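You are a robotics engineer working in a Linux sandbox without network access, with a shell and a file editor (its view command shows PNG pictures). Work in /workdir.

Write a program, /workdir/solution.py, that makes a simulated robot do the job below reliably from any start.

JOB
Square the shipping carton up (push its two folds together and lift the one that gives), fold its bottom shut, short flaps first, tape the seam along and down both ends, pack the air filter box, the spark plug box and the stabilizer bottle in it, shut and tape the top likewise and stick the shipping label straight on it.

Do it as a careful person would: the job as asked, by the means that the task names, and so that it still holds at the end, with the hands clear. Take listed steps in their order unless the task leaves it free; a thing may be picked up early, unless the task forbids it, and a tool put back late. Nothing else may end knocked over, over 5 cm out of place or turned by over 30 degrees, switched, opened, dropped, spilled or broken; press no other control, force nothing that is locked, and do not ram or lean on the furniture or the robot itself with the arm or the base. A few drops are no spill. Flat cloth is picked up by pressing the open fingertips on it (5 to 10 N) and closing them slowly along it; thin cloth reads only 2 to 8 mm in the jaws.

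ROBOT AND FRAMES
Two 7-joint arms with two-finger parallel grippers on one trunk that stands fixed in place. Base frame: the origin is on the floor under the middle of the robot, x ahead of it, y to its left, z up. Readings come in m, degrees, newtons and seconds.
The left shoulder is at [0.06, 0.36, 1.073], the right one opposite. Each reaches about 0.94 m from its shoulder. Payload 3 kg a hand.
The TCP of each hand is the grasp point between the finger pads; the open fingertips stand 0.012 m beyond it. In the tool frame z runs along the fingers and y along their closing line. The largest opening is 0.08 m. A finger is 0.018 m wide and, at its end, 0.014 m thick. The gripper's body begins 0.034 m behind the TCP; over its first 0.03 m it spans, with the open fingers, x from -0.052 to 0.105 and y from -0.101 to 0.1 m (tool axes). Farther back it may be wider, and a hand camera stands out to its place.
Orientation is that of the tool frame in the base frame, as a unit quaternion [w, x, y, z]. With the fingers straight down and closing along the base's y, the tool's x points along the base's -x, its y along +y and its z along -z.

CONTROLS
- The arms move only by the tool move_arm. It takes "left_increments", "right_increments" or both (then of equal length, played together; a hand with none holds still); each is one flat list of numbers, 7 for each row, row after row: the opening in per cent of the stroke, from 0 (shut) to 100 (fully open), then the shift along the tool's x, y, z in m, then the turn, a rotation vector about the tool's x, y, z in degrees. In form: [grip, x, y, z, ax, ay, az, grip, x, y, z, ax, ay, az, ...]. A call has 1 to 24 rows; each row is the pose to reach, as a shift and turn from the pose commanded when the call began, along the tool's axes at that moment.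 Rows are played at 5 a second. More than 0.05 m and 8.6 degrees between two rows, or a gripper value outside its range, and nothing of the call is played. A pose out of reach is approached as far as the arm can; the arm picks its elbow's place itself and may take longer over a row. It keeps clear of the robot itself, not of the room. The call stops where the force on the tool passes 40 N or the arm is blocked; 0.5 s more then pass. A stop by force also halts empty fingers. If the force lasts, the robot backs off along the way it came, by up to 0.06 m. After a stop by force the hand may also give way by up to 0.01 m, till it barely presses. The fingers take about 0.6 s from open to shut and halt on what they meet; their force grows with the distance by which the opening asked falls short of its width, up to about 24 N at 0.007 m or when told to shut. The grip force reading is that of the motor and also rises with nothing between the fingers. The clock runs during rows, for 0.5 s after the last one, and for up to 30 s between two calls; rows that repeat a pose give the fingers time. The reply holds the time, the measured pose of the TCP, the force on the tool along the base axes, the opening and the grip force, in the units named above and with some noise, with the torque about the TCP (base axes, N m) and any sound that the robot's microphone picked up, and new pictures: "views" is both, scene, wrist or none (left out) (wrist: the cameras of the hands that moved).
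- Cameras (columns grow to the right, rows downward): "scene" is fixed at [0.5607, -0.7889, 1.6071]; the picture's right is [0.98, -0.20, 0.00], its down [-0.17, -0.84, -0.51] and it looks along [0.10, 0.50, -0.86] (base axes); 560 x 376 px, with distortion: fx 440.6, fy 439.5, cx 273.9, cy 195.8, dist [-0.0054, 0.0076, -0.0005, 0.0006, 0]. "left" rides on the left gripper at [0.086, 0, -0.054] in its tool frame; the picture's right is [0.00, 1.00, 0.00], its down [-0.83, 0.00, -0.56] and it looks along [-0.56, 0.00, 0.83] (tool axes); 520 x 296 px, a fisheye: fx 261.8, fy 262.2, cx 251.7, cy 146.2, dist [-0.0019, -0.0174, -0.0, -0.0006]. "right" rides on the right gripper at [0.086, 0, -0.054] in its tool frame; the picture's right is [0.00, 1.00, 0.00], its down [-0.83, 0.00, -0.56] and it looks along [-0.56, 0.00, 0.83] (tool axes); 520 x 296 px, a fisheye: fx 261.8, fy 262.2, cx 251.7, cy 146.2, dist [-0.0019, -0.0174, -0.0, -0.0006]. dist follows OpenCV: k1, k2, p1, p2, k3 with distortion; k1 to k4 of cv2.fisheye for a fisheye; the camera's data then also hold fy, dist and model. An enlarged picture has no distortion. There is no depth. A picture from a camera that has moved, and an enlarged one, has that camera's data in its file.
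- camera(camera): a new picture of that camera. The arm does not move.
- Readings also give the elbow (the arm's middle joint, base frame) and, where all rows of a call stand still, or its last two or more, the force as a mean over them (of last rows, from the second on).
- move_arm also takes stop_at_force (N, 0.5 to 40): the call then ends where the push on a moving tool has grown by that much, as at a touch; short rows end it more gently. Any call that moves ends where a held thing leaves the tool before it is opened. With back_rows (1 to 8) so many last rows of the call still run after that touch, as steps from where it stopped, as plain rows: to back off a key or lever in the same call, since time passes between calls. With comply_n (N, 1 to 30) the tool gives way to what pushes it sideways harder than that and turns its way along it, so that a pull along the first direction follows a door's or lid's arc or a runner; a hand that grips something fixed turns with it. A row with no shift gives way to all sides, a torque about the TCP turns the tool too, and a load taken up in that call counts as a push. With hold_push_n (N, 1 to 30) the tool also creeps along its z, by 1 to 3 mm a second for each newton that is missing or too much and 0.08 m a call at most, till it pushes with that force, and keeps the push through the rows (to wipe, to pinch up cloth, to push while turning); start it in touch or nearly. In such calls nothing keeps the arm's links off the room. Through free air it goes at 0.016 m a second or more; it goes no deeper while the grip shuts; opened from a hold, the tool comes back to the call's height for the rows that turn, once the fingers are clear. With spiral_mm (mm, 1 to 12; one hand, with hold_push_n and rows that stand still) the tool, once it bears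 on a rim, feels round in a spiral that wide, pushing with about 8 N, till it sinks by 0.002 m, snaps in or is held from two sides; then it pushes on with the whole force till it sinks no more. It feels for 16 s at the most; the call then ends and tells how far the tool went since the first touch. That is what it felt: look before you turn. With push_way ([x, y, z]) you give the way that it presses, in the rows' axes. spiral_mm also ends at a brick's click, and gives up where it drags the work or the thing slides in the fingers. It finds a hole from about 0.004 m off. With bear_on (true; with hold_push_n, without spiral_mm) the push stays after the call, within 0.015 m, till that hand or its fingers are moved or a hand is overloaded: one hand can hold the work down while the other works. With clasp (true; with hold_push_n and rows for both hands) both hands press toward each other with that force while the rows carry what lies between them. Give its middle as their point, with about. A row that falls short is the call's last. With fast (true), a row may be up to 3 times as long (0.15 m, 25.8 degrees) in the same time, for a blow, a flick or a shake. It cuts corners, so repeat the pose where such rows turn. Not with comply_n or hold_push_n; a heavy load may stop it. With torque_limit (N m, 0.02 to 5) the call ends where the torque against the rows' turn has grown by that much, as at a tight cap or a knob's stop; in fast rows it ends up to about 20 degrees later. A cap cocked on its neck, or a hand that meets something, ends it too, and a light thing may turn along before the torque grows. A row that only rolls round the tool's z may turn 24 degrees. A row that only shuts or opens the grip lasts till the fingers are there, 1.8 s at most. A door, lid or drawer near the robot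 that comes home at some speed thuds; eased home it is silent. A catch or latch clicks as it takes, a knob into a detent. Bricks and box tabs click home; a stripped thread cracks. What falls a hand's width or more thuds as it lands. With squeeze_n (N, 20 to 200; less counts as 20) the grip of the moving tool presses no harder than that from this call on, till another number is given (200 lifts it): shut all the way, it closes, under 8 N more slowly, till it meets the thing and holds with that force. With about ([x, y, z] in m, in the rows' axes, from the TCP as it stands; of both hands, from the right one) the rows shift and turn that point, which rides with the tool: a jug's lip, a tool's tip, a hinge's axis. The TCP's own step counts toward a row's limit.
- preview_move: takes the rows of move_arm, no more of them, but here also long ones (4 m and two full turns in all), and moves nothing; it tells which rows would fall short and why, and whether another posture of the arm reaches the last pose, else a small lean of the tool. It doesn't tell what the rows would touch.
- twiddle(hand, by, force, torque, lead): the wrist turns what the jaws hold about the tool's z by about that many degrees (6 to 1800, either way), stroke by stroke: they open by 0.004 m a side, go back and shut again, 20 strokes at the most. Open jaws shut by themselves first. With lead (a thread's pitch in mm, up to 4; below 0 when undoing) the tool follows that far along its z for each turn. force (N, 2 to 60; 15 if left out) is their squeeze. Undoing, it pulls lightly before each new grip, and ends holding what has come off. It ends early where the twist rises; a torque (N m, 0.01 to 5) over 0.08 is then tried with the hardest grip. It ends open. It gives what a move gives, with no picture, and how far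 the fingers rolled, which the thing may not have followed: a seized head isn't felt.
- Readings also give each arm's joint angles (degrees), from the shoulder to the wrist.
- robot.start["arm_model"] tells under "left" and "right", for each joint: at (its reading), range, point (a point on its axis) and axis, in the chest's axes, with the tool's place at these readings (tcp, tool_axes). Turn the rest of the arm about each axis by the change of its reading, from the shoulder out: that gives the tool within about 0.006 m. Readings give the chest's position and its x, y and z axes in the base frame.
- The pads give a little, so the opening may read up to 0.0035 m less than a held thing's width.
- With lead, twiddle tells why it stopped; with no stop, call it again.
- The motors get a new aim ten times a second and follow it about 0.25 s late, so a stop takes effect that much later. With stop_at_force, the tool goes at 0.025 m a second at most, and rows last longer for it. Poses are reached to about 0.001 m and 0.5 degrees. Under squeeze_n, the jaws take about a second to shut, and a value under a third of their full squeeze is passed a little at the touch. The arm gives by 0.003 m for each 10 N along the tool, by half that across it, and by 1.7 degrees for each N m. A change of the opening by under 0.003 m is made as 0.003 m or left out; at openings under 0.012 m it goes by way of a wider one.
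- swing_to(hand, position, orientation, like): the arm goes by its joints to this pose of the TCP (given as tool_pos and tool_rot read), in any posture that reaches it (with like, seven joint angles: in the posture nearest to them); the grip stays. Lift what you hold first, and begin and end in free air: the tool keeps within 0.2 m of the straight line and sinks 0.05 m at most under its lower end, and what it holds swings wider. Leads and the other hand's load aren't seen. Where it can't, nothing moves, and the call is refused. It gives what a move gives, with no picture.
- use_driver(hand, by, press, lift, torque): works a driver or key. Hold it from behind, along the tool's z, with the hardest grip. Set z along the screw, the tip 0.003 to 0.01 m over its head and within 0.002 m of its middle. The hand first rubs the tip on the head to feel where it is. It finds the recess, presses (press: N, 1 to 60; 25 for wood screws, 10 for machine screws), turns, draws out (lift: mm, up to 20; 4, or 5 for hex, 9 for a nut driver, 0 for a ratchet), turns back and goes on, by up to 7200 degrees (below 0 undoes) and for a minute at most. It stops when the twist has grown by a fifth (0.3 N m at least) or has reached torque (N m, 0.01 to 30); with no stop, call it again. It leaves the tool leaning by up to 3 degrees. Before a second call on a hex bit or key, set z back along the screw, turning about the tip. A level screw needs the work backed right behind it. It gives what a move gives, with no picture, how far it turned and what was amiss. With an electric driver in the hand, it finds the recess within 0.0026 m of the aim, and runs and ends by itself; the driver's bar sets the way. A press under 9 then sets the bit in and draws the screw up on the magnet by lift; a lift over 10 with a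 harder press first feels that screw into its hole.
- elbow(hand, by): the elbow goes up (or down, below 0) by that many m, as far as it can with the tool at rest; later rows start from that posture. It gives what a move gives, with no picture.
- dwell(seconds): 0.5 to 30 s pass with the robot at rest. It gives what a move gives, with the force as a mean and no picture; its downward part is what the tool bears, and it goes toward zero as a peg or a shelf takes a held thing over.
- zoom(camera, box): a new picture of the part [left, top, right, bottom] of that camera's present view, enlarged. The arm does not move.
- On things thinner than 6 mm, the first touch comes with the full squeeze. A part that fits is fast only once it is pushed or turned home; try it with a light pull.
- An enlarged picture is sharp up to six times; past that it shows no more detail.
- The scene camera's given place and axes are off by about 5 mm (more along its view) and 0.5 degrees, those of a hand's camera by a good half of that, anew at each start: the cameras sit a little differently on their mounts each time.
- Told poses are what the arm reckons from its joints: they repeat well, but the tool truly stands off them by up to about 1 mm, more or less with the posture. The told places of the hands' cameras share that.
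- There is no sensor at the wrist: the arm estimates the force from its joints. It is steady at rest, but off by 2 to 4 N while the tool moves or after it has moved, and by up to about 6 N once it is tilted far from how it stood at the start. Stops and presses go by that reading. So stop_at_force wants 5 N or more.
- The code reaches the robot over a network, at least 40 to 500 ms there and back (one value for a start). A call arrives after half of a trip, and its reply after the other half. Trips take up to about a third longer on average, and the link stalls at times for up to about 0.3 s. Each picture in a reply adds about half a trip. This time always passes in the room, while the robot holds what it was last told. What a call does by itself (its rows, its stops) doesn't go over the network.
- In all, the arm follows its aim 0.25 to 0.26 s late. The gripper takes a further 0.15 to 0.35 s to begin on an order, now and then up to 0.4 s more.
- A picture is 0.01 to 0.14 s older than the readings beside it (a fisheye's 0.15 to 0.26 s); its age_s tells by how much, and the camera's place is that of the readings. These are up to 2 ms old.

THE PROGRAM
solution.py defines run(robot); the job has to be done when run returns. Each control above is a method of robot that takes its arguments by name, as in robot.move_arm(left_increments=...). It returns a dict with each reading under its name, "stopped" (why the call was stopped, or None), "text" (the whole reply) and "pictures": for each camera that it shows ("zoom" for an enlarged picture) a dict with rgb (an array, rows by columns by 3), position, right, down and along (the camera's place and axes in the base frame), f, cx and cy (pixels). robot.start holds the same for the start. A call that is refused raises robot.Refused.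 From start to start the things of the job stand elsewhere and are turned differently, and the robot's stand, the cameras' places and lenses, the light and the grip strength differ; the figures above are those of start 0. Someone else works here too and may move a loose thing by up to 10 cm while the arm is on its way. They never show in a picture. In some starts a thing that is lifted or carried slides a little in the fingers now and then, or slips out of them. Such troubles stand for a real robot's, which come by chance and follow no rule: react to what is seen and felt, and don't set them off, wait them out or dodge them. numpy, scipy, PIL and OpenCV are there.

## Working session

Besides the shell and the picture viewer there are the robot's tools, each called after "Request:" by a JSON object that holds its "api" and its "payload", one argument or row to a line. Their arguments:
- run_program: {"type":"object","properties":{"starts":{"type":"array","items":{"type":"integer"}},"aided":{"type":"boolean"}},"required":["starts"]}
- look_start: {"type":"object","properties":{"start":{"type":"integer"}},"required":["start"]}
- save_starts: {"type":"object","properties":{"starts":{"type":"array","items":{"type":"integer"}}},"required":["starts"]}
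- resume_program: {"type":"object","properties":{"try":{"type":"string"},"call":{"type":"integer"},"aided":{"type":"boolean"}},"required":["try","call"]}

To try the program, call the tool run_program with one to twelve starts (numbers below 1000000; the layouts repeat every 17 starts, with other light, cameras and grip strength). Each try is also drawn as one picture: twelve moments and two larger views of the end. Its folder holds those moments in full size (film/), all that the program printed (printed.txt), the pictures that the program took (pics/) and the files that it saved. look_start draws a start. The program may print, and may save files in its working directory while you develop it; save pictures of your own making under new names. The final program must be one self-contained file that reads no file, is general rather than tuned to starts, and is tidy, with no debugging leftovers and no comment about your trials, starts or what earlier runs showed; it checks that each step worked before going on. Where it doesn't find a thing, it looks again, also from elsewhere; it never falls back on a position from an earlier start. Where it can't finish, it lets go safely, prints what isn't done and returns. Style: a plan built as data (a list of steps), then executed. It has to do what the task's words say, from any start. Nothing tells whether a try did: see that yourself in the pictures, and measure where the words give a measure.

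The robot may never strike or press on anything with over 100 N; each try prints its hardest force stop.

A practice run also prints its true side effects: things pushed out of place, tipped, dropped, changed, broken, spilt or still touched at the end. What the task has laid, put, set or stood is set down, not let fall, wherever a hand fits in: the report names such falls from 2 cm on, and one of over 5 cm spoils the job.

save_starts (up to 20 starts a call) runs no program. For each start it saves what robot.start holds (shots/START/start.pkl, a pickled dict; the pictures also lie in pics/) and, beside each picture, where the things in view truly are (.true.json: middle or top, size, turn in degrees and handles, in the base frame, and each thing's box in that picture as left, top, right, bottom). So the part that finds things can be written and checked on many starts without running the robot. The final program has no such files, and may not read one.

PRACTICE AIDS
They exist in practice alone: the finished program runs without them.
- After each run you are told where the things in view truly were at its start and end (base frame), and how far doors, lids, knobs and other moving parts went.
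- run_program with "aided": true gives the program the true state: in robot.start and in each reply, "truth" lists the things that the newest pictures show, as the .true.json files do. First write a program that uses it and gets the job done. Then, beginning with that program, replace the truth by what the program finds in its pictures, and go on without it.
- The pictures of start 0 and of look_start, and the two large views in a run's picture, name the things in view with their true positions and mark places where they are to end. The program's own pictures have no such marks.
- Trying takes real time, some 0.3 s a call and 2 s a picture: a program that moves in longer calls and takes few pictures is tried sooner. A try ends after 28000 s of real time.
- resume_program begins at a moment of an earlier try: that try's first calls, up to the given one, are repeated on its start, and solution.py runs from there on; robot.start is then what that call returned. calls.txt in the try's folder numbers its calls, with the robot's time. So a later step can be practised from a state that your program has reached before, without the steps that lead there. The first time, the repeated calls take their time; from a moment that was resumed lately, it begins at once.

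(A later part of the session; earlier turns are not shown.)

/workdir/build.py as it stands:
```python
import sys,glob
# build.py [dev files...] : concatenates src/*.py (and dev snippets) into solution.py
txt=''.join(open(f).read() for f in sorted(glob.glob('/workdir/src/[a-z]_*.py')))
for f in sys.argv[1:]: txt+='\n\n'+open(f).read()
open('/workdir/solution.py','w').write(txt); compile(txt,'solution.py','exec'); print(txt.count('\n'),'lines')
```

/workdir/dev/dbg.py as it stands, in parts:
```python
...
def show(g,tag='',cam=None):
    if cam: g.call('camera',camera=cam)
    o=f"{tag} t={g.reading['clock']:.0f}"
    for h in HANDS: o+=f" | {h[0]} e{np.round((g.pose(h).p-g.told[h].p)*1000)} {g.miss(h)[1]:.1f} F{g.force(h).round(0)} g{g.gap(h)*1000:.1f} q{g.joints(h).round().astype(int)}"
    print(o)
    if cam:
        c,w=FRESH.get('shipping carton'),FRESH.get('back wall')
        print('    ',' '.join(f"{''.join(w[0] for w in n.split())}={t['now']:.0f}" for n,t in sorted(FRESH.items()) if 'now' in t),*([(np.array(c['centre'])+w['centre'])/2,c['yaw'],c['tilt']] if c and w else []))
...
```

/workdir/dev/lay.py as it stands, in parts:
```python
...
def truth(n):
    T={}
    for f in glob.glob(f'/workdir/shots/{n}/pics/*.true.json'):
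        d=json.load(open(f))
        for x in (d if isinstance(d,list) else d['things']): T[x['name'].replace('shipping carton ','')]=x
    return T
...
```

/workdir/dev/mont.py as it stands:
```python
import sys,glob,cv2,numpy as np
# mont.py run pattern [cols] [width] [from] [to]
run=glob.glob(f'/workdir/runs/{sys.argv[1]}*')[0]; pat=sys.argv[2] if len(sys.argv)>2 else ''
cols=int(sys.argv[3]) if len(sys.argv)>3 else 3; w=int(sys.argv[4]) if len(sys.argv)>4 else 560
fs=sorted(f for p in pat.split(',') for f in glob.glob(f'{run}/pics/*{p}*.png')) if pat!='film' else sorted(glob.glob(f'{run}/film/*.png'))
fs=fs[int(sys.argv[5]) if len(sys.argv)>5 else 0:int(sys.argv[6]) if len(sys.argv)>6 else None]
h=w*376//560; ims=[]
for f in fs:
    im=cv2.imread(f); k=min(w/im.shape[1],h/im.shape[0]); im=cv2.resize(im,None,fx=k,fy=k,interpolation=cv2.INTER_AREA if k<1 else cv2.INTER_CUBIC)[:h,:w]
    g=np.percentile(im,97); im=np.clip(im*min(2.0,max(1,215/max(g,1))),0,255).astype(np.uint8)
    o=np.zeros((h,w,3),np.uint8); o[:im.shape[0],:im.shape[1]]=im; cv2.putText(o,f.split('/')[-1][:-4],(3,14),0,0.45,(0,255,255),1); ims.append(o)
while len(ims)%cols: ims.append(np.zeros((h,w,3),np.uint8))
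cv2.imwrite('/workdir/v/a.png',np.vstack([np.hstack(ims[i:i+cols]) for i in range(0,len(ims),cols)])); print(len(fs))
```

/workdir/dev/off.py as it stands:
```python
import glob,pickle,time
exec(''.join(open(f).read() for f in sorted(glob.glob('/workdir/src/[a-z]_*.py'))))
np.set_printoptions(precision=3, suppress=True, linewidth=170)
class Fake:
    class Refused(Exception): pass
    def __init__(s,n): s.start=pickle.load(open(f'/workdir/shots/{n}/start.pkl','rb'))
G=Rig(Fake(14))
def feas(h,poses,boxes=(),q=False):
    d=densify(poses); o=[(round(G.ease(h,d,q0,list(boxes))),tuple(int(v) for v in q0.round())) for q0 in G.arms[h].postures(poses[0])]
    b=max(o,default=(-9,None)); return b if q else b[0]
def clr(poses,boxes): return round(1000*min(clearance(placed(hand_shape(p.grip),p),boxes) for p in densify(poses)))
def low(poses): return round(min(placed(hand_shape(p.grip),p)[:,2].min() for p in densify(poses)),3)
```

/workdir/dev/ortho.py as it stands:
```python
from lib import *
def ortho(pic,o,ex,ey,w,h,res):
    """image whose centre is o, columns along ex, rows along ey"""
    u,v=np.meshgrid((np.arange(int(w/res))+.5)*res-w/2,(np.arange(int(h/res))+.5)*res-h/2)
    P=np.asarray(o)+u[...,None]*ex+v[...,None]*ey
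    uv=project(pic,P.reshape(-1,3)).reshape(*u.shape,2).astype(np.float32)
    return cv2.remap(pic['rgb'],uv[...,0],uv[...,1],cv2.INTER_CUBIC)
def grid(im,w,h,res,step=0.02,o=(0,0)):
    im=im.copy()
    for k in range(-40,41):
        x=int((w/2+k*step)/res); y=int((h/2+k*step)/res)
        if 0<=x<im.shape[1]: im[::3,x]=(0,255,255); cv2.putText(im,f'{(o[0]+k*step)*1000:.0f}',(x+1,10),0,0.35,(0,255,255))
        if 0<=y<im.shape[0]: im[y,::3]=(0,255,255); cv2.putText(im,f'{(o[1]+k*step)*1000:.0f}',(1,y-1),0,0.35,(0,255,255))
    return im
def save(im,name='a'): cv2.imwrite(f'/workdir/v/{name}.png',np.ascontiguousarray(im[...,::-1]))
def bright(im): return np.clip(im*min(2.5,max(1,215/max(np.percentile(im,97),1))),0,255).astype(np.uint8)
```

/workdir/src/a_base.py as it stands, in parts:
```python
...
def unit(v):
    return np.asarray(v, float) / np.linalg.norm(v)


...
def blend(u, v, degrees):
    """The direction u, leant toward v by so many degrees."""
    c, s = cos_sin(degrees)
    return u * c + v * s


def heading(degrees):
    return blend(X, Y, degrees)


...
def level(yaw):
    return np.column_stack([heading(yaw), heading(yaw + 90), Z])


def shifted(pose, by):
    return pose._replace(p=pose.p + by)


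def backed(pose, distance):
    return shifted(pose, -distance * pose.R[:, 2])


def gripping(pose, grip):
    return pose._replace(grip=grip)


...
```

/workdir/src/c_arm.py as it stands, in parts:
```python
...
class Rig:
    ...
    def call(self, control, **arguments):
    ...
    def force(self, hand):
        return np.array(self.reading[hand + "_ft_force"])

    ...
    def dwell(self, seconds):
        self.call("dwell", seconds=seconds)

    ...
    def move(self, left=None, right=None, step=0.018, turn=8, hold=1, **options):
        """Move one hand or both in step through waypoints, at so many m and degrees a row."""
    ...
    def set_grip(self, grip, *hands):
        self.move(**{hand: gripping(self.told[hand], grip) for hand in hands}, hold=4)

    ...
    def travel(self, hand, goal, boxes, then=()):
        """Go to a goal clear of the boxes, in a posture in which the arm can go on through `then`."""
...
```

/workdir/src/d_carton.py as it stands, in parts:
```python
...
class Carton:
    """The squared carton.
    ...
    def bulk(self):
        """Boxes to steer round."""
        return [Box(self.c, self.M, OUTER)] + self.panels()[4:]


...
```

Request:
{"api": "resume_program", "payload": {
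  "try": "060_start14",
  "call": 341,
  "aided": true
}}

```text
start 14: the program ran to its end; ended at 771 s after 25 calls; force stops 0; side effects: none; picture: runs/061_start14/film.png
truly, at the start (base frame, m): shipping carton middle [0.665, -0.193, 0.742], turned -93.0 degrees; air filter box middle [0.626, 0.103, 0.756], turned 55.0 degrees; shipping carton inside top [0.62, -0.191, 0.818], turned -93.0 degrees; spark plug box middle [0.751, 0.049, 0.753], turned 20.0 degrees; stabilizer bottle middle [0.834, 0.151, 0.779], turned 73.0 degrees; shipping label middle [0.865, 0.033, 0.815], turned -108.0 degrees; shipping carton back bottom flap middle [0.568, -0.338, 0.751], turned to 0.0 degrees (shut 90.0, open 0.0); shipping carton front bottom flap middle [0.576, -0.189, 0.742], turned to 0.0 degrees (shut 90.0, open 0.0); shipping carton left bottom flap middle [0.581, -0.154, 0.748], turned to 0.0 degrees (shut 90.0, open 0.0); shipping carton back wall middle [0.657, -0.343, 0.751], turned to 178.0 degrees (shut 90.0, open 0.0); shipping carton right bottom flap middle [0.571, -0.374, 0.744], turned to -0.0 degrees (shut 90.0, open 0.0); shipping carton left wall middle [0.666, -0.158, 0.748], turned to 2.0 degrees (shut 90.0, open 0.0); shipping carton right wall middle [0.655, -0.378, 0.744], turned to 2.0 degrees (shut 90.0, open 0.0); shipping carton back top flap middle [0.746, -0.347, 0.751], turned to 0.0 degrees (shut 90.0, open 0.0); shipping carton front top flap middle [0.753, -0.198, 0.742], turned to 0.0 degrees (shut 90.0, open 0.0); shipping carton left top flap middle [0.751, -0.162, 0.748], turned to 0.0 degrees (shut 90.0, open 0.0)
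truly, at the end (base frame, m): shipping carton middle [0.676, -0.176, 0.792], turned 0.0 degrees; shipping carton inside top [0.677, -0.252, 0.748], turned 0.0 degrees; shipping label middle [0.865, 0.033, 0.815], turned -108.0 degrees; shipping carton left top flap middle [0.603, -0.253, 0.839], turned to 90.0 degrees (shut 90.0, open 0.0); shipping carton left wall middle [0.565, -0.253, 0.792], turned to 89.8 degrees (shut 90.0, open 0.0); label feeder middle [0.889, 0.025, 0.777], turned -108.0 degrees; shipping carton front top flap middle [0.677, -0.214, 0.843], turned to 90.3 degrees (shut 90.0, open 0.0); shipping carton back top flap middle [0.677, -0.291, 0.843], turned to 90.2 degrees (shut 90.0, open 0.0); shipping carton back wall middle [0.678, -0.329, 0.792], turned to 90.2 degrees (shut 90.0, open 0.0); shipping carton right top flap middle [0.751, -0.252, 0.839], turned to 90.1 degrees (shut 90.0, open 0.0); shipping carton front bottom flap middle [0.677, -0.214, 0.742], turned to 90.0 degrees (shut 90.0, open 0.0); shipping carton right wall middle [0.789, -0.252, 0.792], turned to 89.8 degrees (shut 90.0, open 0.0)
truly, parts that move: shipping carton back bottom flap turns from 90 (shut) to 0 (open) degrees: 0 at the start, 0 to 0 on the way, 0 at the end; shipping carton front bottom flap turns from 90 (shut) to 0 (open) degrees: 0 at the start, 0 to 90 on the way, 90 at the end; shipping carton left bottom flap turns from 90 (shut) to 0 (open) degrees: 0 at the start, 0 to 0 on the way, 0 at the end; shipping carton back wall turns from 90 (shut) to 0 (open) degrees: 178 at the start, 90.2 to 178 on the way, 90.2 at the end; shipping carton right bottom flap turns from 90 (shut) to 0 (open) degrees: -0 at the start, -0 to -0 on the way, -0 at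 the end; shipping carton left wall turns from 90 (shut) to 0 (open) degrees: 2 at the start, 2 to 89.8 on the way, 89.8 at the end; shipping carton right wall turns from 90 (shut) to 0 (open) degrees: 2 at the start, 2 to 89.8 on the way, 89.8 at the end; shipping carton back top flap turns from 90 (shut) to 0 (open) degrees: 0 at the start, 0 to 90.3 on the way, 90.2 at the end
air e [-0.3  1.7  1.4] F [ 1.9 -0.3 -0.2] gap 22.1 L [ 1.  2. 22.]
0.1295 e [-0.3  1.6  0.8] F [-0.1 -0.4  0. ] gap 22.1 L [ 1.  2. 22.]
   ** heard: rip
0.128 e [-0.6  1.5  1.5] F [-1.8 -0.8  0.1] gap 22.1 L [ 1.  2. 22.]
0.1265 e [-1.2  1.4  0.9] F [-4.1 -0.7  1.2] gap 22.1 L [ 1.  2. 22.]
0.125 e [-1.7  1.3  1.1] F [-6.4 -0.9  2.2] gap 21.9 L [ 1.  2. 22.]
(-0.036, -60) e [-1.9  2.   1.5] F [-5.3 -0.2  3.3] gap 21.9 L [ 1.  2. 22.]
   ** heard: rip
(-0.044, -60) e [-1.7  1.7  1.2] F [-5.7 -0.1  2.6] gap 22.1 L [ 1.  2. 22.]
(-0.052, -60) e [-1.5  1.9  1. ] F [-5.5 -0.1  1.6] gap 22.1 L [ 1.  2. 22.]
(-0.052, -52) e [-1.4  1.6  1.1] F [-5.2  0.2  0.3] gap 22.1 L [ 1.  2. 22.]
(-0.052, -46) e [-1.4  1.7  1. ] F [-3.8 -0.8 -0.5] gap 22.1 L [ 1.  2. 23.]
   ** heard: snap
(-0.052, -42) e [-1.4  1.6  0.8] F [-4.3  1.1 -0.2] gap 22.1 L [ 1.  2. 22.]
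off t=749 | l e[ 3.  0. 14.] 0.5 F[ 1.  2. 23.] g80.0 q[  54   58  -23   71   82   48 -102] | r e[0. 2. 1.] 0.4 F[ 2. -0. -0.] g22.1 q[-25  -5   7 152  76 100 -13]
     btf=90 bw=90 ftf=90 ltf=90 lw=90 rtf=90 [ 0.6775 -0.253   0.792 ] 0.0 90
gun t=763 | l e[ 0. -0.  0.] 0.2 F[1. 3. 2.] g80.0 q[  54   37  -29   91   75   55 -103] | r e[-1. -1.  1.] 0.3 F[0. 1. 0.] g55.9 q[-14  44   1  86  -1  50   3]
     btf=90 bw=90 ftf=90 ltf=90 lw=90 rtf=90 rw=90 [ 0.677  -0.2525  0.792 ] 0.0 90
{'name': 'red tape gun', 'centre': [0.802, -0.516, 0.769], 'size': [0.307, 0.125, 0.058], 'yaw': -15.0, 'tilt': 0, 'foot_top_z': [0.74, 0.798], 'handles': [[0.707, -0.508, 0.769]]}
end t=767 | l e[1. 1. 0.] 0.2 F[1. 1. 1.] g80.0 q[  54   37  -29   91   75   55 -103] | r e[0. 1. 0.] 0.4 F[1. 1. 2.] g80.0 q[  2 -17  14 157   0  26  17]
     btf=90 bw=90 ftf=90 ltf=90 lw=90 rtf=90 [ 0.677  -0.2525  0.792 ] 0.0 90
end t=771 | l e[0. 1. 1.] 0.2 F[ 1.  2. -1.] g80.0 q[ 64  46 -38 106  87  12 -58] | r e[0. 1. 0.] 0.4 F[1. 0. 2.] g80.0 q[  2 -17  14 157   0  26  17]
     btf=90 bw=90 fbf=90 ftf=90 ltf=90 lw=90 rtf=90 rw=90 [ 0.677  -0.2525  0.792 ] 0.0 90
```

```bash
cd /workdir
tail -3 runs/061_start14/calls.txt; python3 dev/mont.py 061 left,right,scene,zoom 3 620 2
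```

```text
364 771.1 s camera
365 771.2 s zoom
366 771.3 s camera
4
```

View /workdir/v/a.png

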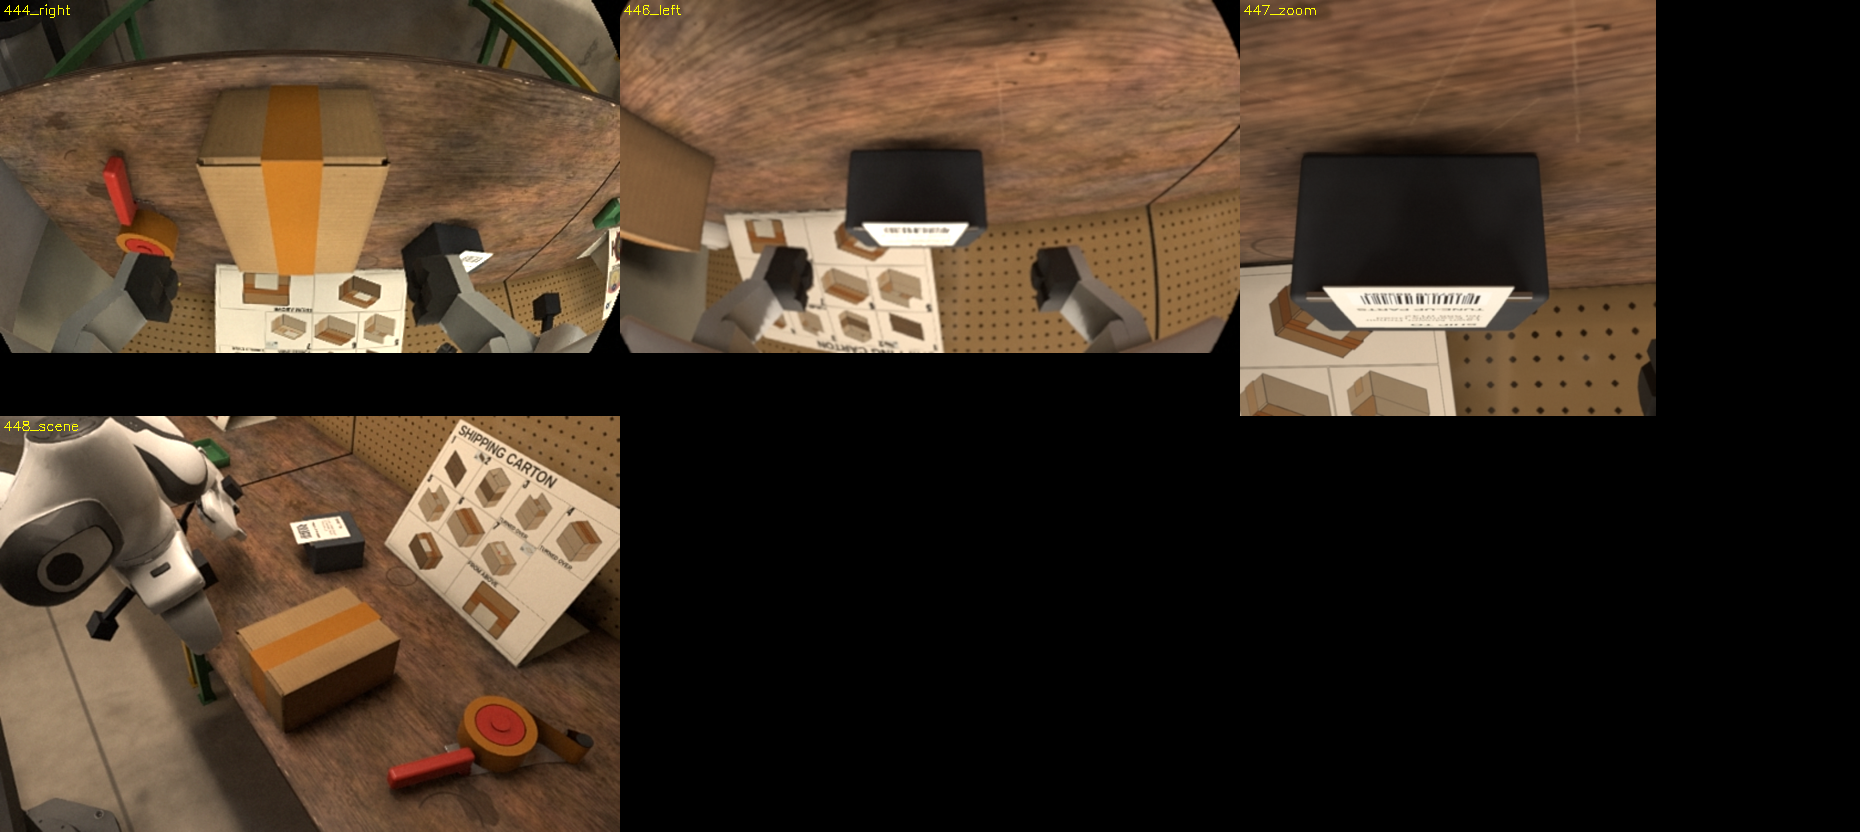

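View /workdir/runs/061_start14/film.png

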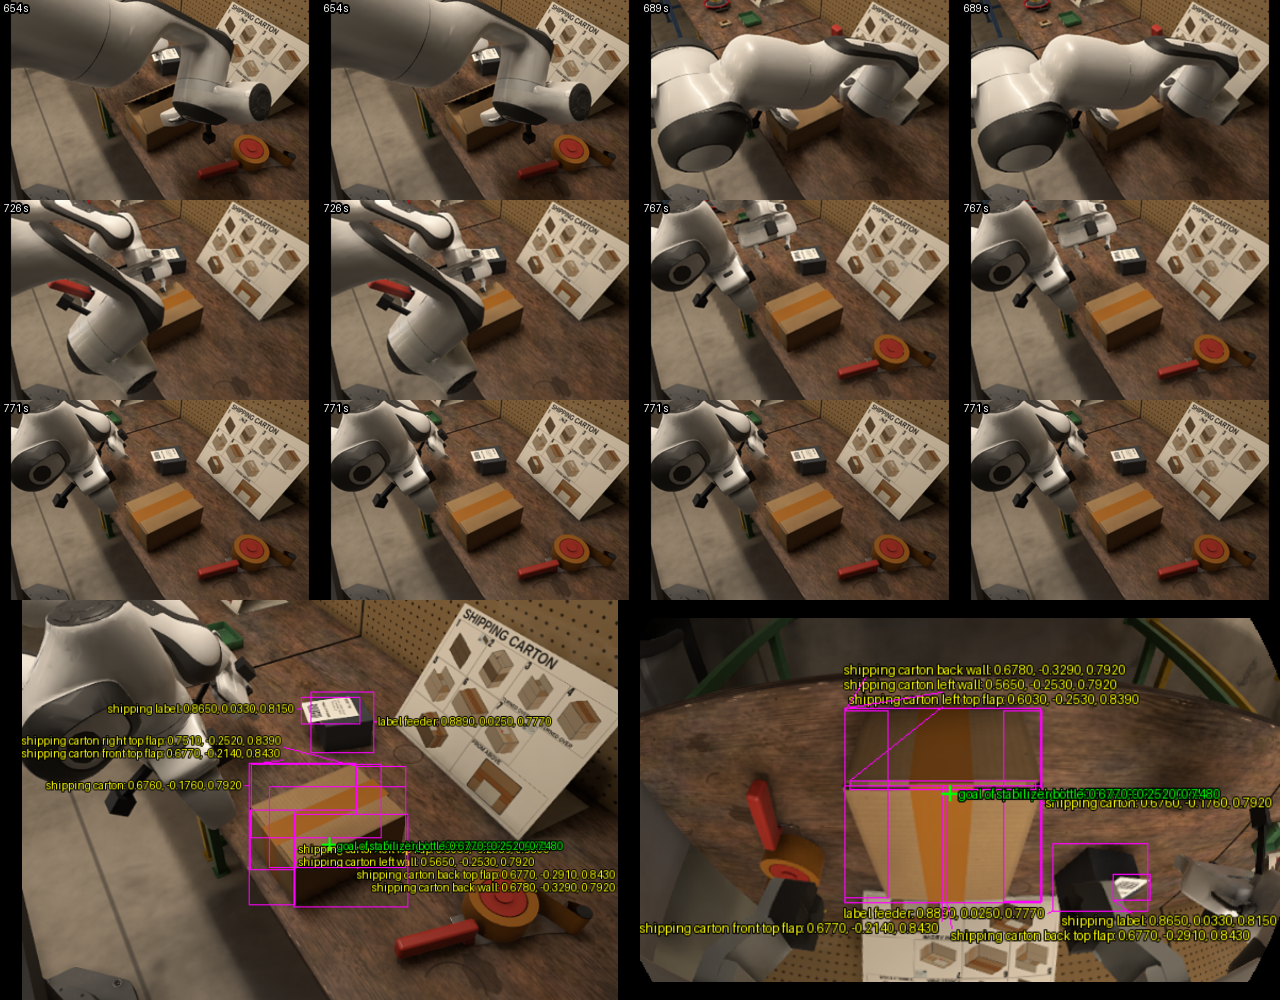

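```bash
cd /workdir && cat > /tmp/t.py <<'E'
import sys; sys.path.insert(0,'/workdir/dev')
exec(open('/workdir/dev/off.py').read())
from lay import truth
def lp(c,d,p,side,grip=30,depth=0.012):
    z=blend(d,-Z,p); return Pose(c+(-0.057+depth)*d,aim(z,side*np.cross(Z,d)),grip)
for n in range(17):
    T=truth(n); t=T['shipping label']; c=np.array(t['centre']); d=heading(t['yaw']+90); G=Rig(Fake(n))
    o=f"{n} {c} {t['yaw']+90:.0f} "
    for h in HANDS:
        for side in(1,-1):
            o+=f" {h[0]}{side}:"+str([feas(h,[backed(lp(c,d,p,side),0.05),lp(c,d,p,side)]) for p in(35,45)])
    print(o)
K=Carton([0.677,-0.25,0.7922],level(0))
for h in HANDS:
  for side in(1,-1):
    for off in(0.03,-0.03): print(h,side,off,[feas(h,[lp(K.c+0.07*Z+off*Y,X,p,side)],K.bulk()[:1]) for p in(35,45,55)])
print([low([lp(np.array([0.8,0,0.815]),X,p,1)]) for p in(25,30,35,45)])
E
python3 /tmp/t.py
```

```text
0 [ 0.725 -0.084  0.815] -4  l1:[38, 39] l-1:[49, 49] r1:[42, 51] r-1:[42, 49]
1 [0.866 0.068 0.815] -2  l1:[15, 35] l-1:[38, 29] r1:[21, 14] r-1:[22, 19]
2 [0.84  0.063 0.815] 17  l1:[43, 42] l-1:[43, 42] r1:[27, 28] r-1:[28, 32]
3 [0.9   0.075 0.815] 0  l1:[29, 34] l-1:[30, 22] r1:[-1, -1] r-1:[-1, -1]
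4 [ 0.829 -0.072  0.815] -24  l1:[10, 28] l-1:[20, 30] r1:[43, 43] r-1:[42, 44]
5 [0.748 0.011 0.815] 24  l1:[49, 49] l-1:[49, 50] r1:[16, 40] r-1:[16, 41]
6 [0.85  0.075 0.815] 0  l1:[15, 43] l-1:[42, 36] r1:[26, 21] r-1:[25, 26]
7 [ 0.876 -0.012  0.815] -4  l1:[27, 30] l-1:[28, 19] r1:[30, 27] r-1:[30, 32]
8 [0.902 0.042 0.815] 3  l1:[27, 28] l-1:[27, 20] r1:[9, -1] r-1:[14, 11]
9 [0.79  0.017 0.815] 8  l1:[48, 48] l-1:[48, 48] r1:[39, 40] r-1:[42, 42]
10 [ 0.85  -0.025  0.815] 0  l1:[32, 35] l-1:[33, 28] r1:[39, 32] r-1:[38, 40]
11 [0.852 0.109 0.815] 28  l1:[41, 40] l-1:[41, 40] r1:[15, 25] r-1:[15, 25]
12 [0.83  0.041 0.815] 0  l1:[18, 32] l-1:[44, 39] r1:[36, 32] r-1:[36, 36]
13 [0.903 0.078 0.815] -26  l1:[20, 32] l-1:[25, 31] r1:[-9, -9] r-1:[-9, -9]
14 [0.865 0.033 0.815] -18  l1:[7, 26] l-1:[24, 29] r1:[19, 14] r-1:[18, 16]
15 [ 0.792 -0.081  0.815] 6  l1:[34, 38] l-1:[37, 36] r1:[27, 48] r-1:[27, 47]
16 [0.85  0.025 0.815] 0  l1:[27, 36] l-1:[38, 32] r1:[32, 28] r-1:[33, 34]
left 1 0.03 [41, 40, 39]
left 1 -0.03 [24, 22, 15]
left -1 0.03 [41, 38, 28]
left -1 -0.03 [23, 20, 11]
right 1 0.03 [18, 32, 43]
right 1 -0.03 [13, 24, 41]
right -1 0.03 [18, 33, 49]
right -1 -0.03 [13, 26, 47]
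[np.float64(0.742), np.float64(0.749), np.float64(0.756), np.float64(0.771)]
```

```bash
cd /workdir && cat >> dev/dbg.py <<'E'
def lookpose(eye,target,up=Z):
    a=unit(np.array(target)-eye); r=unit(np.cross(a,up)); d=np.cross(a,r)
    R=np.column_stack([r,d,a])@np.array([[0,1,0],[-0.829,0,-0.559],[-0.559,0,0.829]])
    return Pose(np.array(eye)-R@[0.086,0,-0.054],R,100)
E
cat > /tmp/e.py <<'E'
fixed=[Box(np.array([0.889,0.025,0.7775]),level(-108),np.array([.06,.06,.04]))]
def lp(c,d,p,side,grip=30,depth=0.012):
    z=blend(d,-Z,p); return Pose(c+(-0.057+depth)*d,aim(z,side*np.cross(Z,d)),grip)
def lab(g,tag):
    g.call('zoom',camera='scene',box=[230,60,380,160]); t=FRESH.get('shipping label'); print(tag,t,g.force('left').round(1),g.gap('left'))
def run(robot):
    g=Rig(robot)
    K=Carton([0.677,-0.2525,0.7922],level(0),(90,)*4,(90,)*4)
    c,d=np.array([0.865,0.033,0.815]),heading(-18)
    g.travel('right',Pose(np.array([0.45,-0.5,1.08]),DOWN,100),K.bulk()+fixed)
    P=lp(c,d,32,-1,40,0.008)
    g.travel('left',shifted(P,-0.05*d+0.01*Z),K.bulk()+fixed,[P]); show(g,'pre','left')
    g.move(left=[shifted(P,-0.03*d),P],step=0.008); lab(g,'in'); g.call('camera',camera='left')
    g.set_grip(0,'left'); lab(g,'shut'); g.call('camera',camera='left'); P=gripping(P,0)
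    for k in(0.01,0.025,0.05):
        g.move(left=shifted(P,k*Z-0.5*k*d),step=0.005); lab(g,k)
    g.move(left=shifted(P,0.1*Z-0.1*d),step=0.01); g.call('zoom',camera='scene',box=[150,30,360,170]); show(g,'up','left'); print(FRESH.get('shipping label'))
E
python3 build.py dev/dbg.py /tmp/e.py
```

```text
655 lines
```

Request:
{"api": "resume_program", "payload": {
  "try": "061_start14",
  "call": 366,
  "aided": true
}}

```text
start 14: the program ran to its end; ended at 792 s after 18 calls; force stops 0; side effects: pk label is still touched; picture: runs/062_start14/film.png
truly, at the start (base frame, m): shipping carton middle [0.665, -0.193, 0.742], turned -93.0 degrees; air filter box middle [0.626, 0.103, 0.756], turned 55.0 degrees; shipping carton inside top [0.62, -0.191, 0.818], turned -93.0 degrees; spark plug box middle [0.751, 0.049, 0.753], turned 20.0 degrees; stabilizer bottle middle [0.834, 0.151, 0.779], turned 73.0 degrees; shipping label middle [0.865, 0.033, 0.815], turned -108.0 degrees; shipping carton back bottom flap middle [0.568, -0.338, 0.751], turned to 0.0 degrees (shut 90.0, open 0.0); shipping carton front bottom flap middle [0.576, -0.189, 0.742], turned to 0.0 degrees (shut 90.0, open 0.0); shipping carton left bottom flap middle [0.581, -0.154, 0.748], turned to 0.0 degrees (shut 90.0, open 0.0); shipping carton back wall middle [0.657, -0.343, 0.751], turned to 178.0 degrees (shut 90.0, open 0.0); shipping carton right bottom flap middle [0.571, -0.374, 0.744], turned to -0.0 degrees (shut 90.0, open 0.0); shipping carton left wall middle [0.666, -0.158, 0.748], turned to 2.0 degrees (shut 90.0, open 0.0); shipping carton right wall middle [0.655, -0.378, 0.744], turned to 2.0 degrees (shut 90.0, open 0.0); shipping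 carton back top flap middle [0.746, -0.347, 0.751], turned to 0.0 degrees (shut 90.0, open 0.0); shipping carton front top flap middle [0.753, -0.198, 0.742], turned to 0.0 degrees (shut 90.0, open 0.0); shipping carton left top flap middle [0.751, -0.162, 0.748], turned to 0.0 degrees (shut 90.0, open 0.0)
truly, at the end (base frame, m): shipping carton middle [0.676, -0.176, 0.792], turned 0.0 degrees; shipping label middle [0.758, 0.068, 0.881], turned -108.0 degrees; label feeder middle [0.889, 0.025, 0.777], turned -108.0 degrees; shipping carton front top flap middle [0.677, -0.214, 0.843], turned to 90.3 degrees (shut 90.0, open 0.0); shipping carton right top flap middle [0.751, -0.252, 0.839], turned to 90.1 degrees (shut 90.0, open 0.0); shipping carton right wall middle [0.789, -0.252, 0.792], turned to 89.8 degrees (shut 90.0, open 0.0); shipping carton left top flap middle [0.603, -0.253, 0.839], turned to 90.0 degrees (shut 90.0, open 0.0); shipping carton back top flap middle [0.677, -0.291, 0.843], turned to 90.2 degrees (shut 90.0, open 0.0); shipping carton left wall middle [0.565, -0.253, 0.792], turned to 89.8 degrees (shut 90.0, open 0.0); shipping carton back wall middle [0.678, -0.329, 0.792], turned to 90.2 degrees (shut 90.0, open 0.0)
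truly, parts that move: shipping carton back bottom flap turns from 90 (shut) to 0 (open) degrees: 0 at the start, 0 to 0 on the way, 0 at the end; shipping carton front bottom flap turns from 90 (shut) to 0 (open) degrees: 0 at the start, 0 to 0 on the way, 0 at the end; shipping carton left bottom flap turns from 90 (shut) to 0 (open) degrees: 0 at the start, 0 to 0 on the way, 0 at the end; shipping carton back wall turns from 90 (shut) to 0 (open) degrees: 178 at the start, 90.2 to 178 on the way, 90.2 at the end; shipping carton right bottom flap turns from 90 (shut) to 0 (open) degrees: -0 at the start, -0 to -0 on the way, -0 at the end; shipping carton left wall turns from 90 (shut) to 0 (open) degrees: 2 at the start, 2 to 89.8 on the way, 89.8 at the end; shipping carton right wall turns from 90 (shut) to 0 (open) degrees: 2 at the start, 2 to 89.8 on the way, 89.8 at the end; shipping carton back top flap turns from 90 (shut) to 0 (open) degrees: 0 at the start, 0 to 90.3 on the way, 90.2 at the end
pre t=779 | l e[0. 0. 0.] 0.3 F[ 1.  2. -1.] g32.3 q[ 58  63 -40  82 159  12 -30] | r e[ 1. -0. -1.] 0.4 F[2. 0. 0.] g80.0 q[-11 -24  -9 142  -4  62 -17]
     btf=90 bw=90 ftf=90 ltf=90 lw=90 rtf=90 [ 0.677  -0.2525  0.792 ] 0.0 90
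in {'name': 'shipping label', 'centre': [0.865, 0.033, 0.815], 'size': [0.076, 0.114, 0.0], 'yaw': -108.0, 'tilt': 0, 'foot_top_z': [0.814, 0.816]} [ 2.3  2.7 -1. ] 0.0323
shut {'name': 'shipping label', 'centre': [0.867, 0.032, 0.824], 'size': [0.076, 0.114, 0.0], 'yaw': -108.0, 'tilt': 0, 'foot_top_z': [0.815, 0.833]} [ 1.1  3.8 21.3] 0.0009
0.01 {'name': 'shipping label', 'centre': [0.859, 0.035, 0.835], 'size': [0.076, 0.114, 0.0], 'yaw': -108.0, 'tilt': 33, 'foot_top_z': [0.815, 0.855]} [10.  -0.4  8.8] 0.0004
0.025 {'name': 'shipping label', 'centre': [0.853, 0.037, 0.829], 'size': [0.076, 0.114, 0.0], 'yaw': -108.0, 'tilt': 12, 'foot_top_z': [0.815, 0.844]} [ 1.9  2.1 -1.5] 0.0004
0.05 {'name': 'shipping label', 'centre': [0.837, 0.042, 0.842], 'size': [0.076, 0.114, 0.0], 'yaw': -108.0, 'tilt': 29, 'foot_top_z': [0.815, 0.869]} [ 1.3  3.  -1.7] 0.0004
up t=792 | l e[ 0.  1. -0.] 0.2 F[ 2.  3. -1.] g0.4 q[ 66  46 -45  99 154  12 -32] | r e[ 1. -0. -1.] 0.4 F[1. 2. 1.] g80.0 q[-11 -24  -9 142  -4  62 -17]
     btf=90 bw=90 ftf=90 ltf=90 lw=90 rtf=90 rw=90 [ 0.677  -0.2525  0.792 ] 0.0 90
{'name': 'shipping label', 'centre': [0.758, 0.068, 0.881], 'size': [0.076, 0.114, 0.0], 'yaw': -108.0, 'tilt': 45, 'foot_top_z': [0.843, 0.919]}
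```

```bash
cd /workdir && tail -18 runs/062_start14/calls.txt | tr '\n' ';'; python3 dev/mont.py 062 left,zoom 4 470 1
```

```text
367 774.5 s move_arm;368 779.0 s move_arm;369 779.0 s camera;370 781.3 s move_arm;371 781.3 s zoom;372 781.5 s camera;373 783.5 s move_arm;374 783.5 s zoom;375 783.6 s camera;376 785.0 s move_arm;377 785.1 s zoom;378 786.7 s move_arm;379 786.8 s zoom;380 788.8 s move_arm;381 788.9 s zoom;382 791.6 s move_arm;383 791.7 s zoom;384 791.8 s camera;9
```

View /workdir/v/a.png

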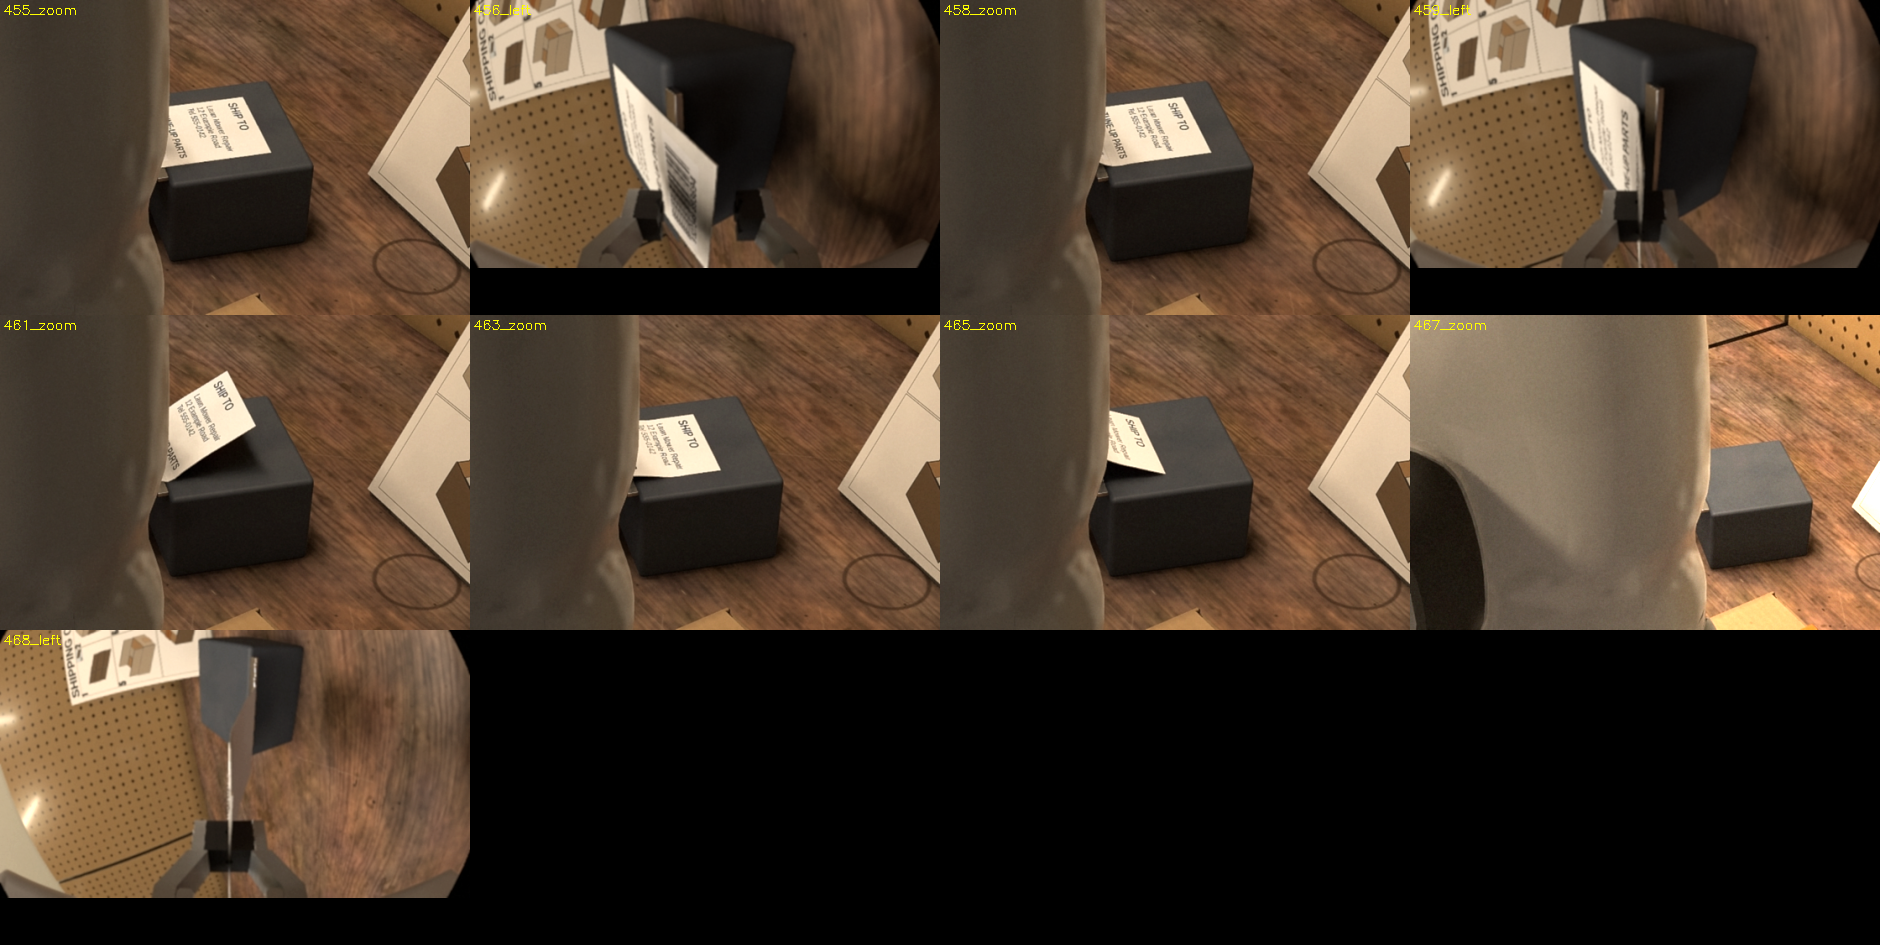

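```bash
cd /workdir
cat > /tmp/e.py <<'E'
fixed=[Box(np.array([0.889,0.025,0.7775]),level(-108),np.array([.06,.06,.04]))]
def lab(g,tag):
    g.call('camera',camera='right'); t=FRESH.get('shipping label') or {}; print(tag,t.get('centre'),t.get('yaw'),t.get('tilt'),t.get('foot_top_z'),g.force('left').round(1),g.gap('left'))
def run(robot):
    g=Rig(robot); g.told['left']=gripping(g.told['left'],0)
    K=Carton([0.677,-0.2525,0.7922],level(0),(90,)*4,(90,)*4)
    E=K.c+OUTER[2]*Z+0.033*K.n+0.045*K.a
    def lay(back,h,p,grip=0,up=0): 
        R=aim(blend(K.a,-Z,p),-K.n); return Pose(E-back*K.a+h*Z,R,grip)
    g.travel('right',lookpose(np.array([0.70,-0.40,0.92]),E-0.04*K.a),K.bulk()+fixed)
    g.load['left']=np.array([[x,0,0.11] for x in(-.04,.04)])
    g.travel('left',lay(0.077,0.10,32),K.bulk()+fixed,[lay(0.097,0.021,46)]); lab(g,'over'); show(g)
    for b,h,p in((0.077,0.07,32),(0.088,0.052,34),(0.096,0.036,40),(0.097,0.026,46),(0.097,0.022,46)):
        g.move(left=lay(b,h,p),step=0.005,turn=3,hold=2); lab(g,h)
    g.dwell(1)
    P=g.told['left']; up=P.R[:,1]*np.sign(P.R[2,1])
    g.move(left=gripping(shifted(P,0.003*up),10),hold=5); lab(g,'open')
    for k in(0.01,0.02,0.035,0.06):
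        g.move(left=gripping(shifted(P,0.003*up-k*blend(K.a,-Z,20)),10),step=0.005,hold=2); lab(g,k)
    g.move(left=shifted(g.told['left'],0.06*Z-0.03*X)); lab(g,'away'); g.call('camera',camera='left')
E
python3 build.py dev/dbg.py /tmp/e.py
```

```text
658 lines
```

Request:
{"api": "resume_program", "payload": {
  "try": "062_start14",
  "call": 384,
  "aided": true
}}

```text
start 14: the program crashed; ended at 797 s after 1 calls; force stops 0; side effects: pk label is still touched; pk gun is still touched; picture: runs/063_start14/film.png
truly, at the start (base frame, m): shipping carton middle [0.665, -0.193, 0.742], turned -93.0 degrees; air filter box middle [0.626, 0.103, 0.756], turned 55.0 degrees; shipping carton inside top [0.62, -0.191, 0.818], turned -93.0 degrees; spark plug box middle [0.751, 0.049, 0.753], turned 20.0 degrees; stabilizer bottle middle [0.834, 0.151, 0.779], turned 73.0 degrees; shipping label middle [0.865, 0.033, 0.815], turned -108.0 degrees; shipping carton back bottom flap middle [0.568, -0.338, 0.751], turned to 0.0 degrees (shut 90.0, open 0.0); shipping carton front bottom flap middle [0.576, -0.189, 0.742], turned to 0.0 degrees (shut 90.0, open 0.0); shipping carton left bottom flap middle [0.581, -0.154, 0.748], turned to 0.0 degrees (shut 90.0, open 0.0); shipping carton back wall middle [0.657, -0.343, 0.751], turned to 178.0 degrees (shut 90.0, open 0.0); shipping carton right bottom flap middle [0.571, -0.374, 0.744], turned to -0.0 degrees (shut 90.0, open 0.0); shipping carton left wall middle [0.666, -0.158, 0.748], turned to 2.0 degrees (shut 90.0, open 0.0); shipping carton right wall middle [0.655, -0.378, 0.744], turned to 2.0 degrees (shut 90.0, open 0.0); shipping carton back top flap middle [0.746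, -0.347, 0.751], turned to 0.0 degrees (shut 90.0, open 0.0); shipping carton front top flap middle [0.753, -0.198, 0.742], turned to 0.0 degrees (shut 90.0, open 0.0); shipping carton left top flap middle [0.751, -0.162, 0.748], turned to 0.0 degrees (shut 90.0, open 0.0)
truly, at the end (base frame, m): shipping carton middle [0.676, -0.175, 0.792], turned 0.0 degrees; shipping label middle [0.758, 0.069, 0.881], turned -108.0 degrees; shipping carton back top flap middle [0.677, -0.291, 0.843], turned to 90.2 degrees (shut 90.0, open 0.0); shipping carton back wall middle [0.678, -0.329, 0.792], turned to 90.2 degrees (shut 90.0, open 0.0); shipping carton right top flap middle [0.751, -0.252, 0.839], turned to 90.1 degrees (shut 90.0, open 0.0); shipping carton front top flap middle [0.677, -0.213, 0.843], turned to 90.3 degrees (shut 90.0, open 0.0); shipping carton right wall middle [0.789, -0.251, 0.792], turned to 89.8 degrees (shut 90.0, open 0.0); shipping carton left wall middle [0.565, -0.253, 0.792], turned to 89.8 degrees (shut 90.0, open 0.0); label feeder middle [0.889, 0.025, 0.777], turned -108.0 degrees; red tape gun middle [0.811, -0.513, 0.773], turned -17.0 degrees; carton leaflet middle [1.103, -0.222, 0.873], turned -93.0 degrees
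truly, parts that move: shipping carton back bottom flap turns from 90 (shut) to 0 (open) degrees: 0 at the start, 0 to 0 on the way, 0 at the end; shipping carton front bottom flap turns from 90 (shut) to 0 (open) degrees: 0 at the start, 0 to 90 on the way, 90 at the end; shipping carton left bottom flap turns from 90 (shut) to 0 (open) degrees: 0 at the start, 0 to 0 on the way, 0 at the end; shipping carton back wall turns from 90 (shut) to 0 (open) degrees: 178 at the start, 90.2 to 178 on the way, 90.2 at the end; shipping carton right bottom flap turns from 90 (shut) to 0 (open) degrees: -0 at the start, -0 to -0 on the way, -0 at the end; shipping carton left wall turns from 90 (shut) to 0 (open) degrees: 2 at the start, 2 to 89.8 on the way, 89.8 at the end; shipping carton right wall turns from 90 (shut) to 0 (open) degrees: 2 at the start, 2 to 89.8 on the way, 89.8 at the end; shipping carton back top flap turns from 90 (shut) to 0 (open) degrees: 0 at the start, 0 to 90.2 on the way, 90.2 at the end
   STOP stopped in row 21 (right hand): the arm was blocked (hand on something outside); the commanded pose is now the measured one 796.5
Traceback (most recent call last):
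  File "solution.py", line 648, in run
    g.travel('right',lookpose(np.array([0.70,-0.40,0.92]),E-0.04*K.a),K.bulk()+fixed)
    ~~~~~~~~^^^^^^^^^^^^^^^^^^^^^^^^^^^^^^^^^^^^^^^^^^^^^^^^^^^^^^^^^^^^^^^^^^^^^^^^^
  File "solution.py", line 406, in travel
    self.move(**{hand: best[:-1] + [goal._replace(p=near.p)] + interpolate(goal._replace(p=near.p), goal, 3)},
    ~~~~~~~~~^^^^^^^^^^^^^^^^^^^^^^^^^^^^^^^^^^^^^^^^^^^^^^^^^^^^^^^^^^^^^^^^^^^^^^^^^^^^^^^^^^^^^^^^^^^^^^^^^
  File "solution.py", line 349, in move
    return self.play({hand: r[1:] + r[-1:] * hold for hand, r in rows.items()}, **options)
           ~~~~~~~~~^^^^^^^^^^^^^^^^^^^^^^^^^^^^^^^^^^^^^^^^^^^^^^^^^^^^^^^^^^^^^^^^^^^^^^
  File "solution.py", line 335, in play
    raise Trouble(f"the {' and '.join(short)} arm stopped short ({stopped or 'out of reach'})")
<run_path>.Trouble: the right arm stopped short (stopped in row 21 (right hand): the arm was blocked (hand on something outside); the commanded pose is now the measured one)
```

```bash
cd /workdir && tail -30 runs/063_start14/calls.txt | tr '\n' ';'; python3 dev/mont.py 063 right,left 4 470 1
```

```text
356 757.1 s move_arm;357 758.9 s move_arm;358 760.9 s move_arm;359 762.6 s move_arm;360 762.7 s camera;361 766.7 s move_arm;362 766.8 s camera;363 771.0 s move_arm;364 771.1 s camera;365 771.2 s zoom;366 771.3 s camera;367 774.5 s move_arm;368 779.0 s move_arm;369 779.0 s camera;370 781.3 s move_arm;371 781.3 s zoom;372 781.5 s camera;373 783.5 s move_arm;374 783.5 s zoom;375 783.6 s camera;376 785.0 s move_arm;377 785.1 s zoom;378 786.7 s move_arm;379 786.8 s zoom;380 788.8 s move_arm;381 788.9 s zoom;382 791.6 s move_arm;383 791.7 s zoom;384 791.8 s camera;385 796.5 s move_arm;Traceback (most recent call last):
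  File "/workdir/dev/mont.py", line 13, in <module>
    cv2.imwrite('/workdir/v/a.png',np.vstack([np.hstack(ims[i:i+cols]) for i in range(0,len(ims),cols)])); print(len(fs))
                                   ~~~~~~~~~^^^^^^^^^^^^^^^^^^^^^^^^^^^^^^^^^^^^^^^^^^^^^^^^^^^^^^^^^^^^
    return _nx.concatenate(arrs, 0, dtype=dtype, casting=casting)
           ~~~~~~~~~~~~~~~^^^^^^^^^^^^^^^^^^^^^^^^^^^^^^^^^^^^^^^
ValueError: need at least one array to concatenate
```

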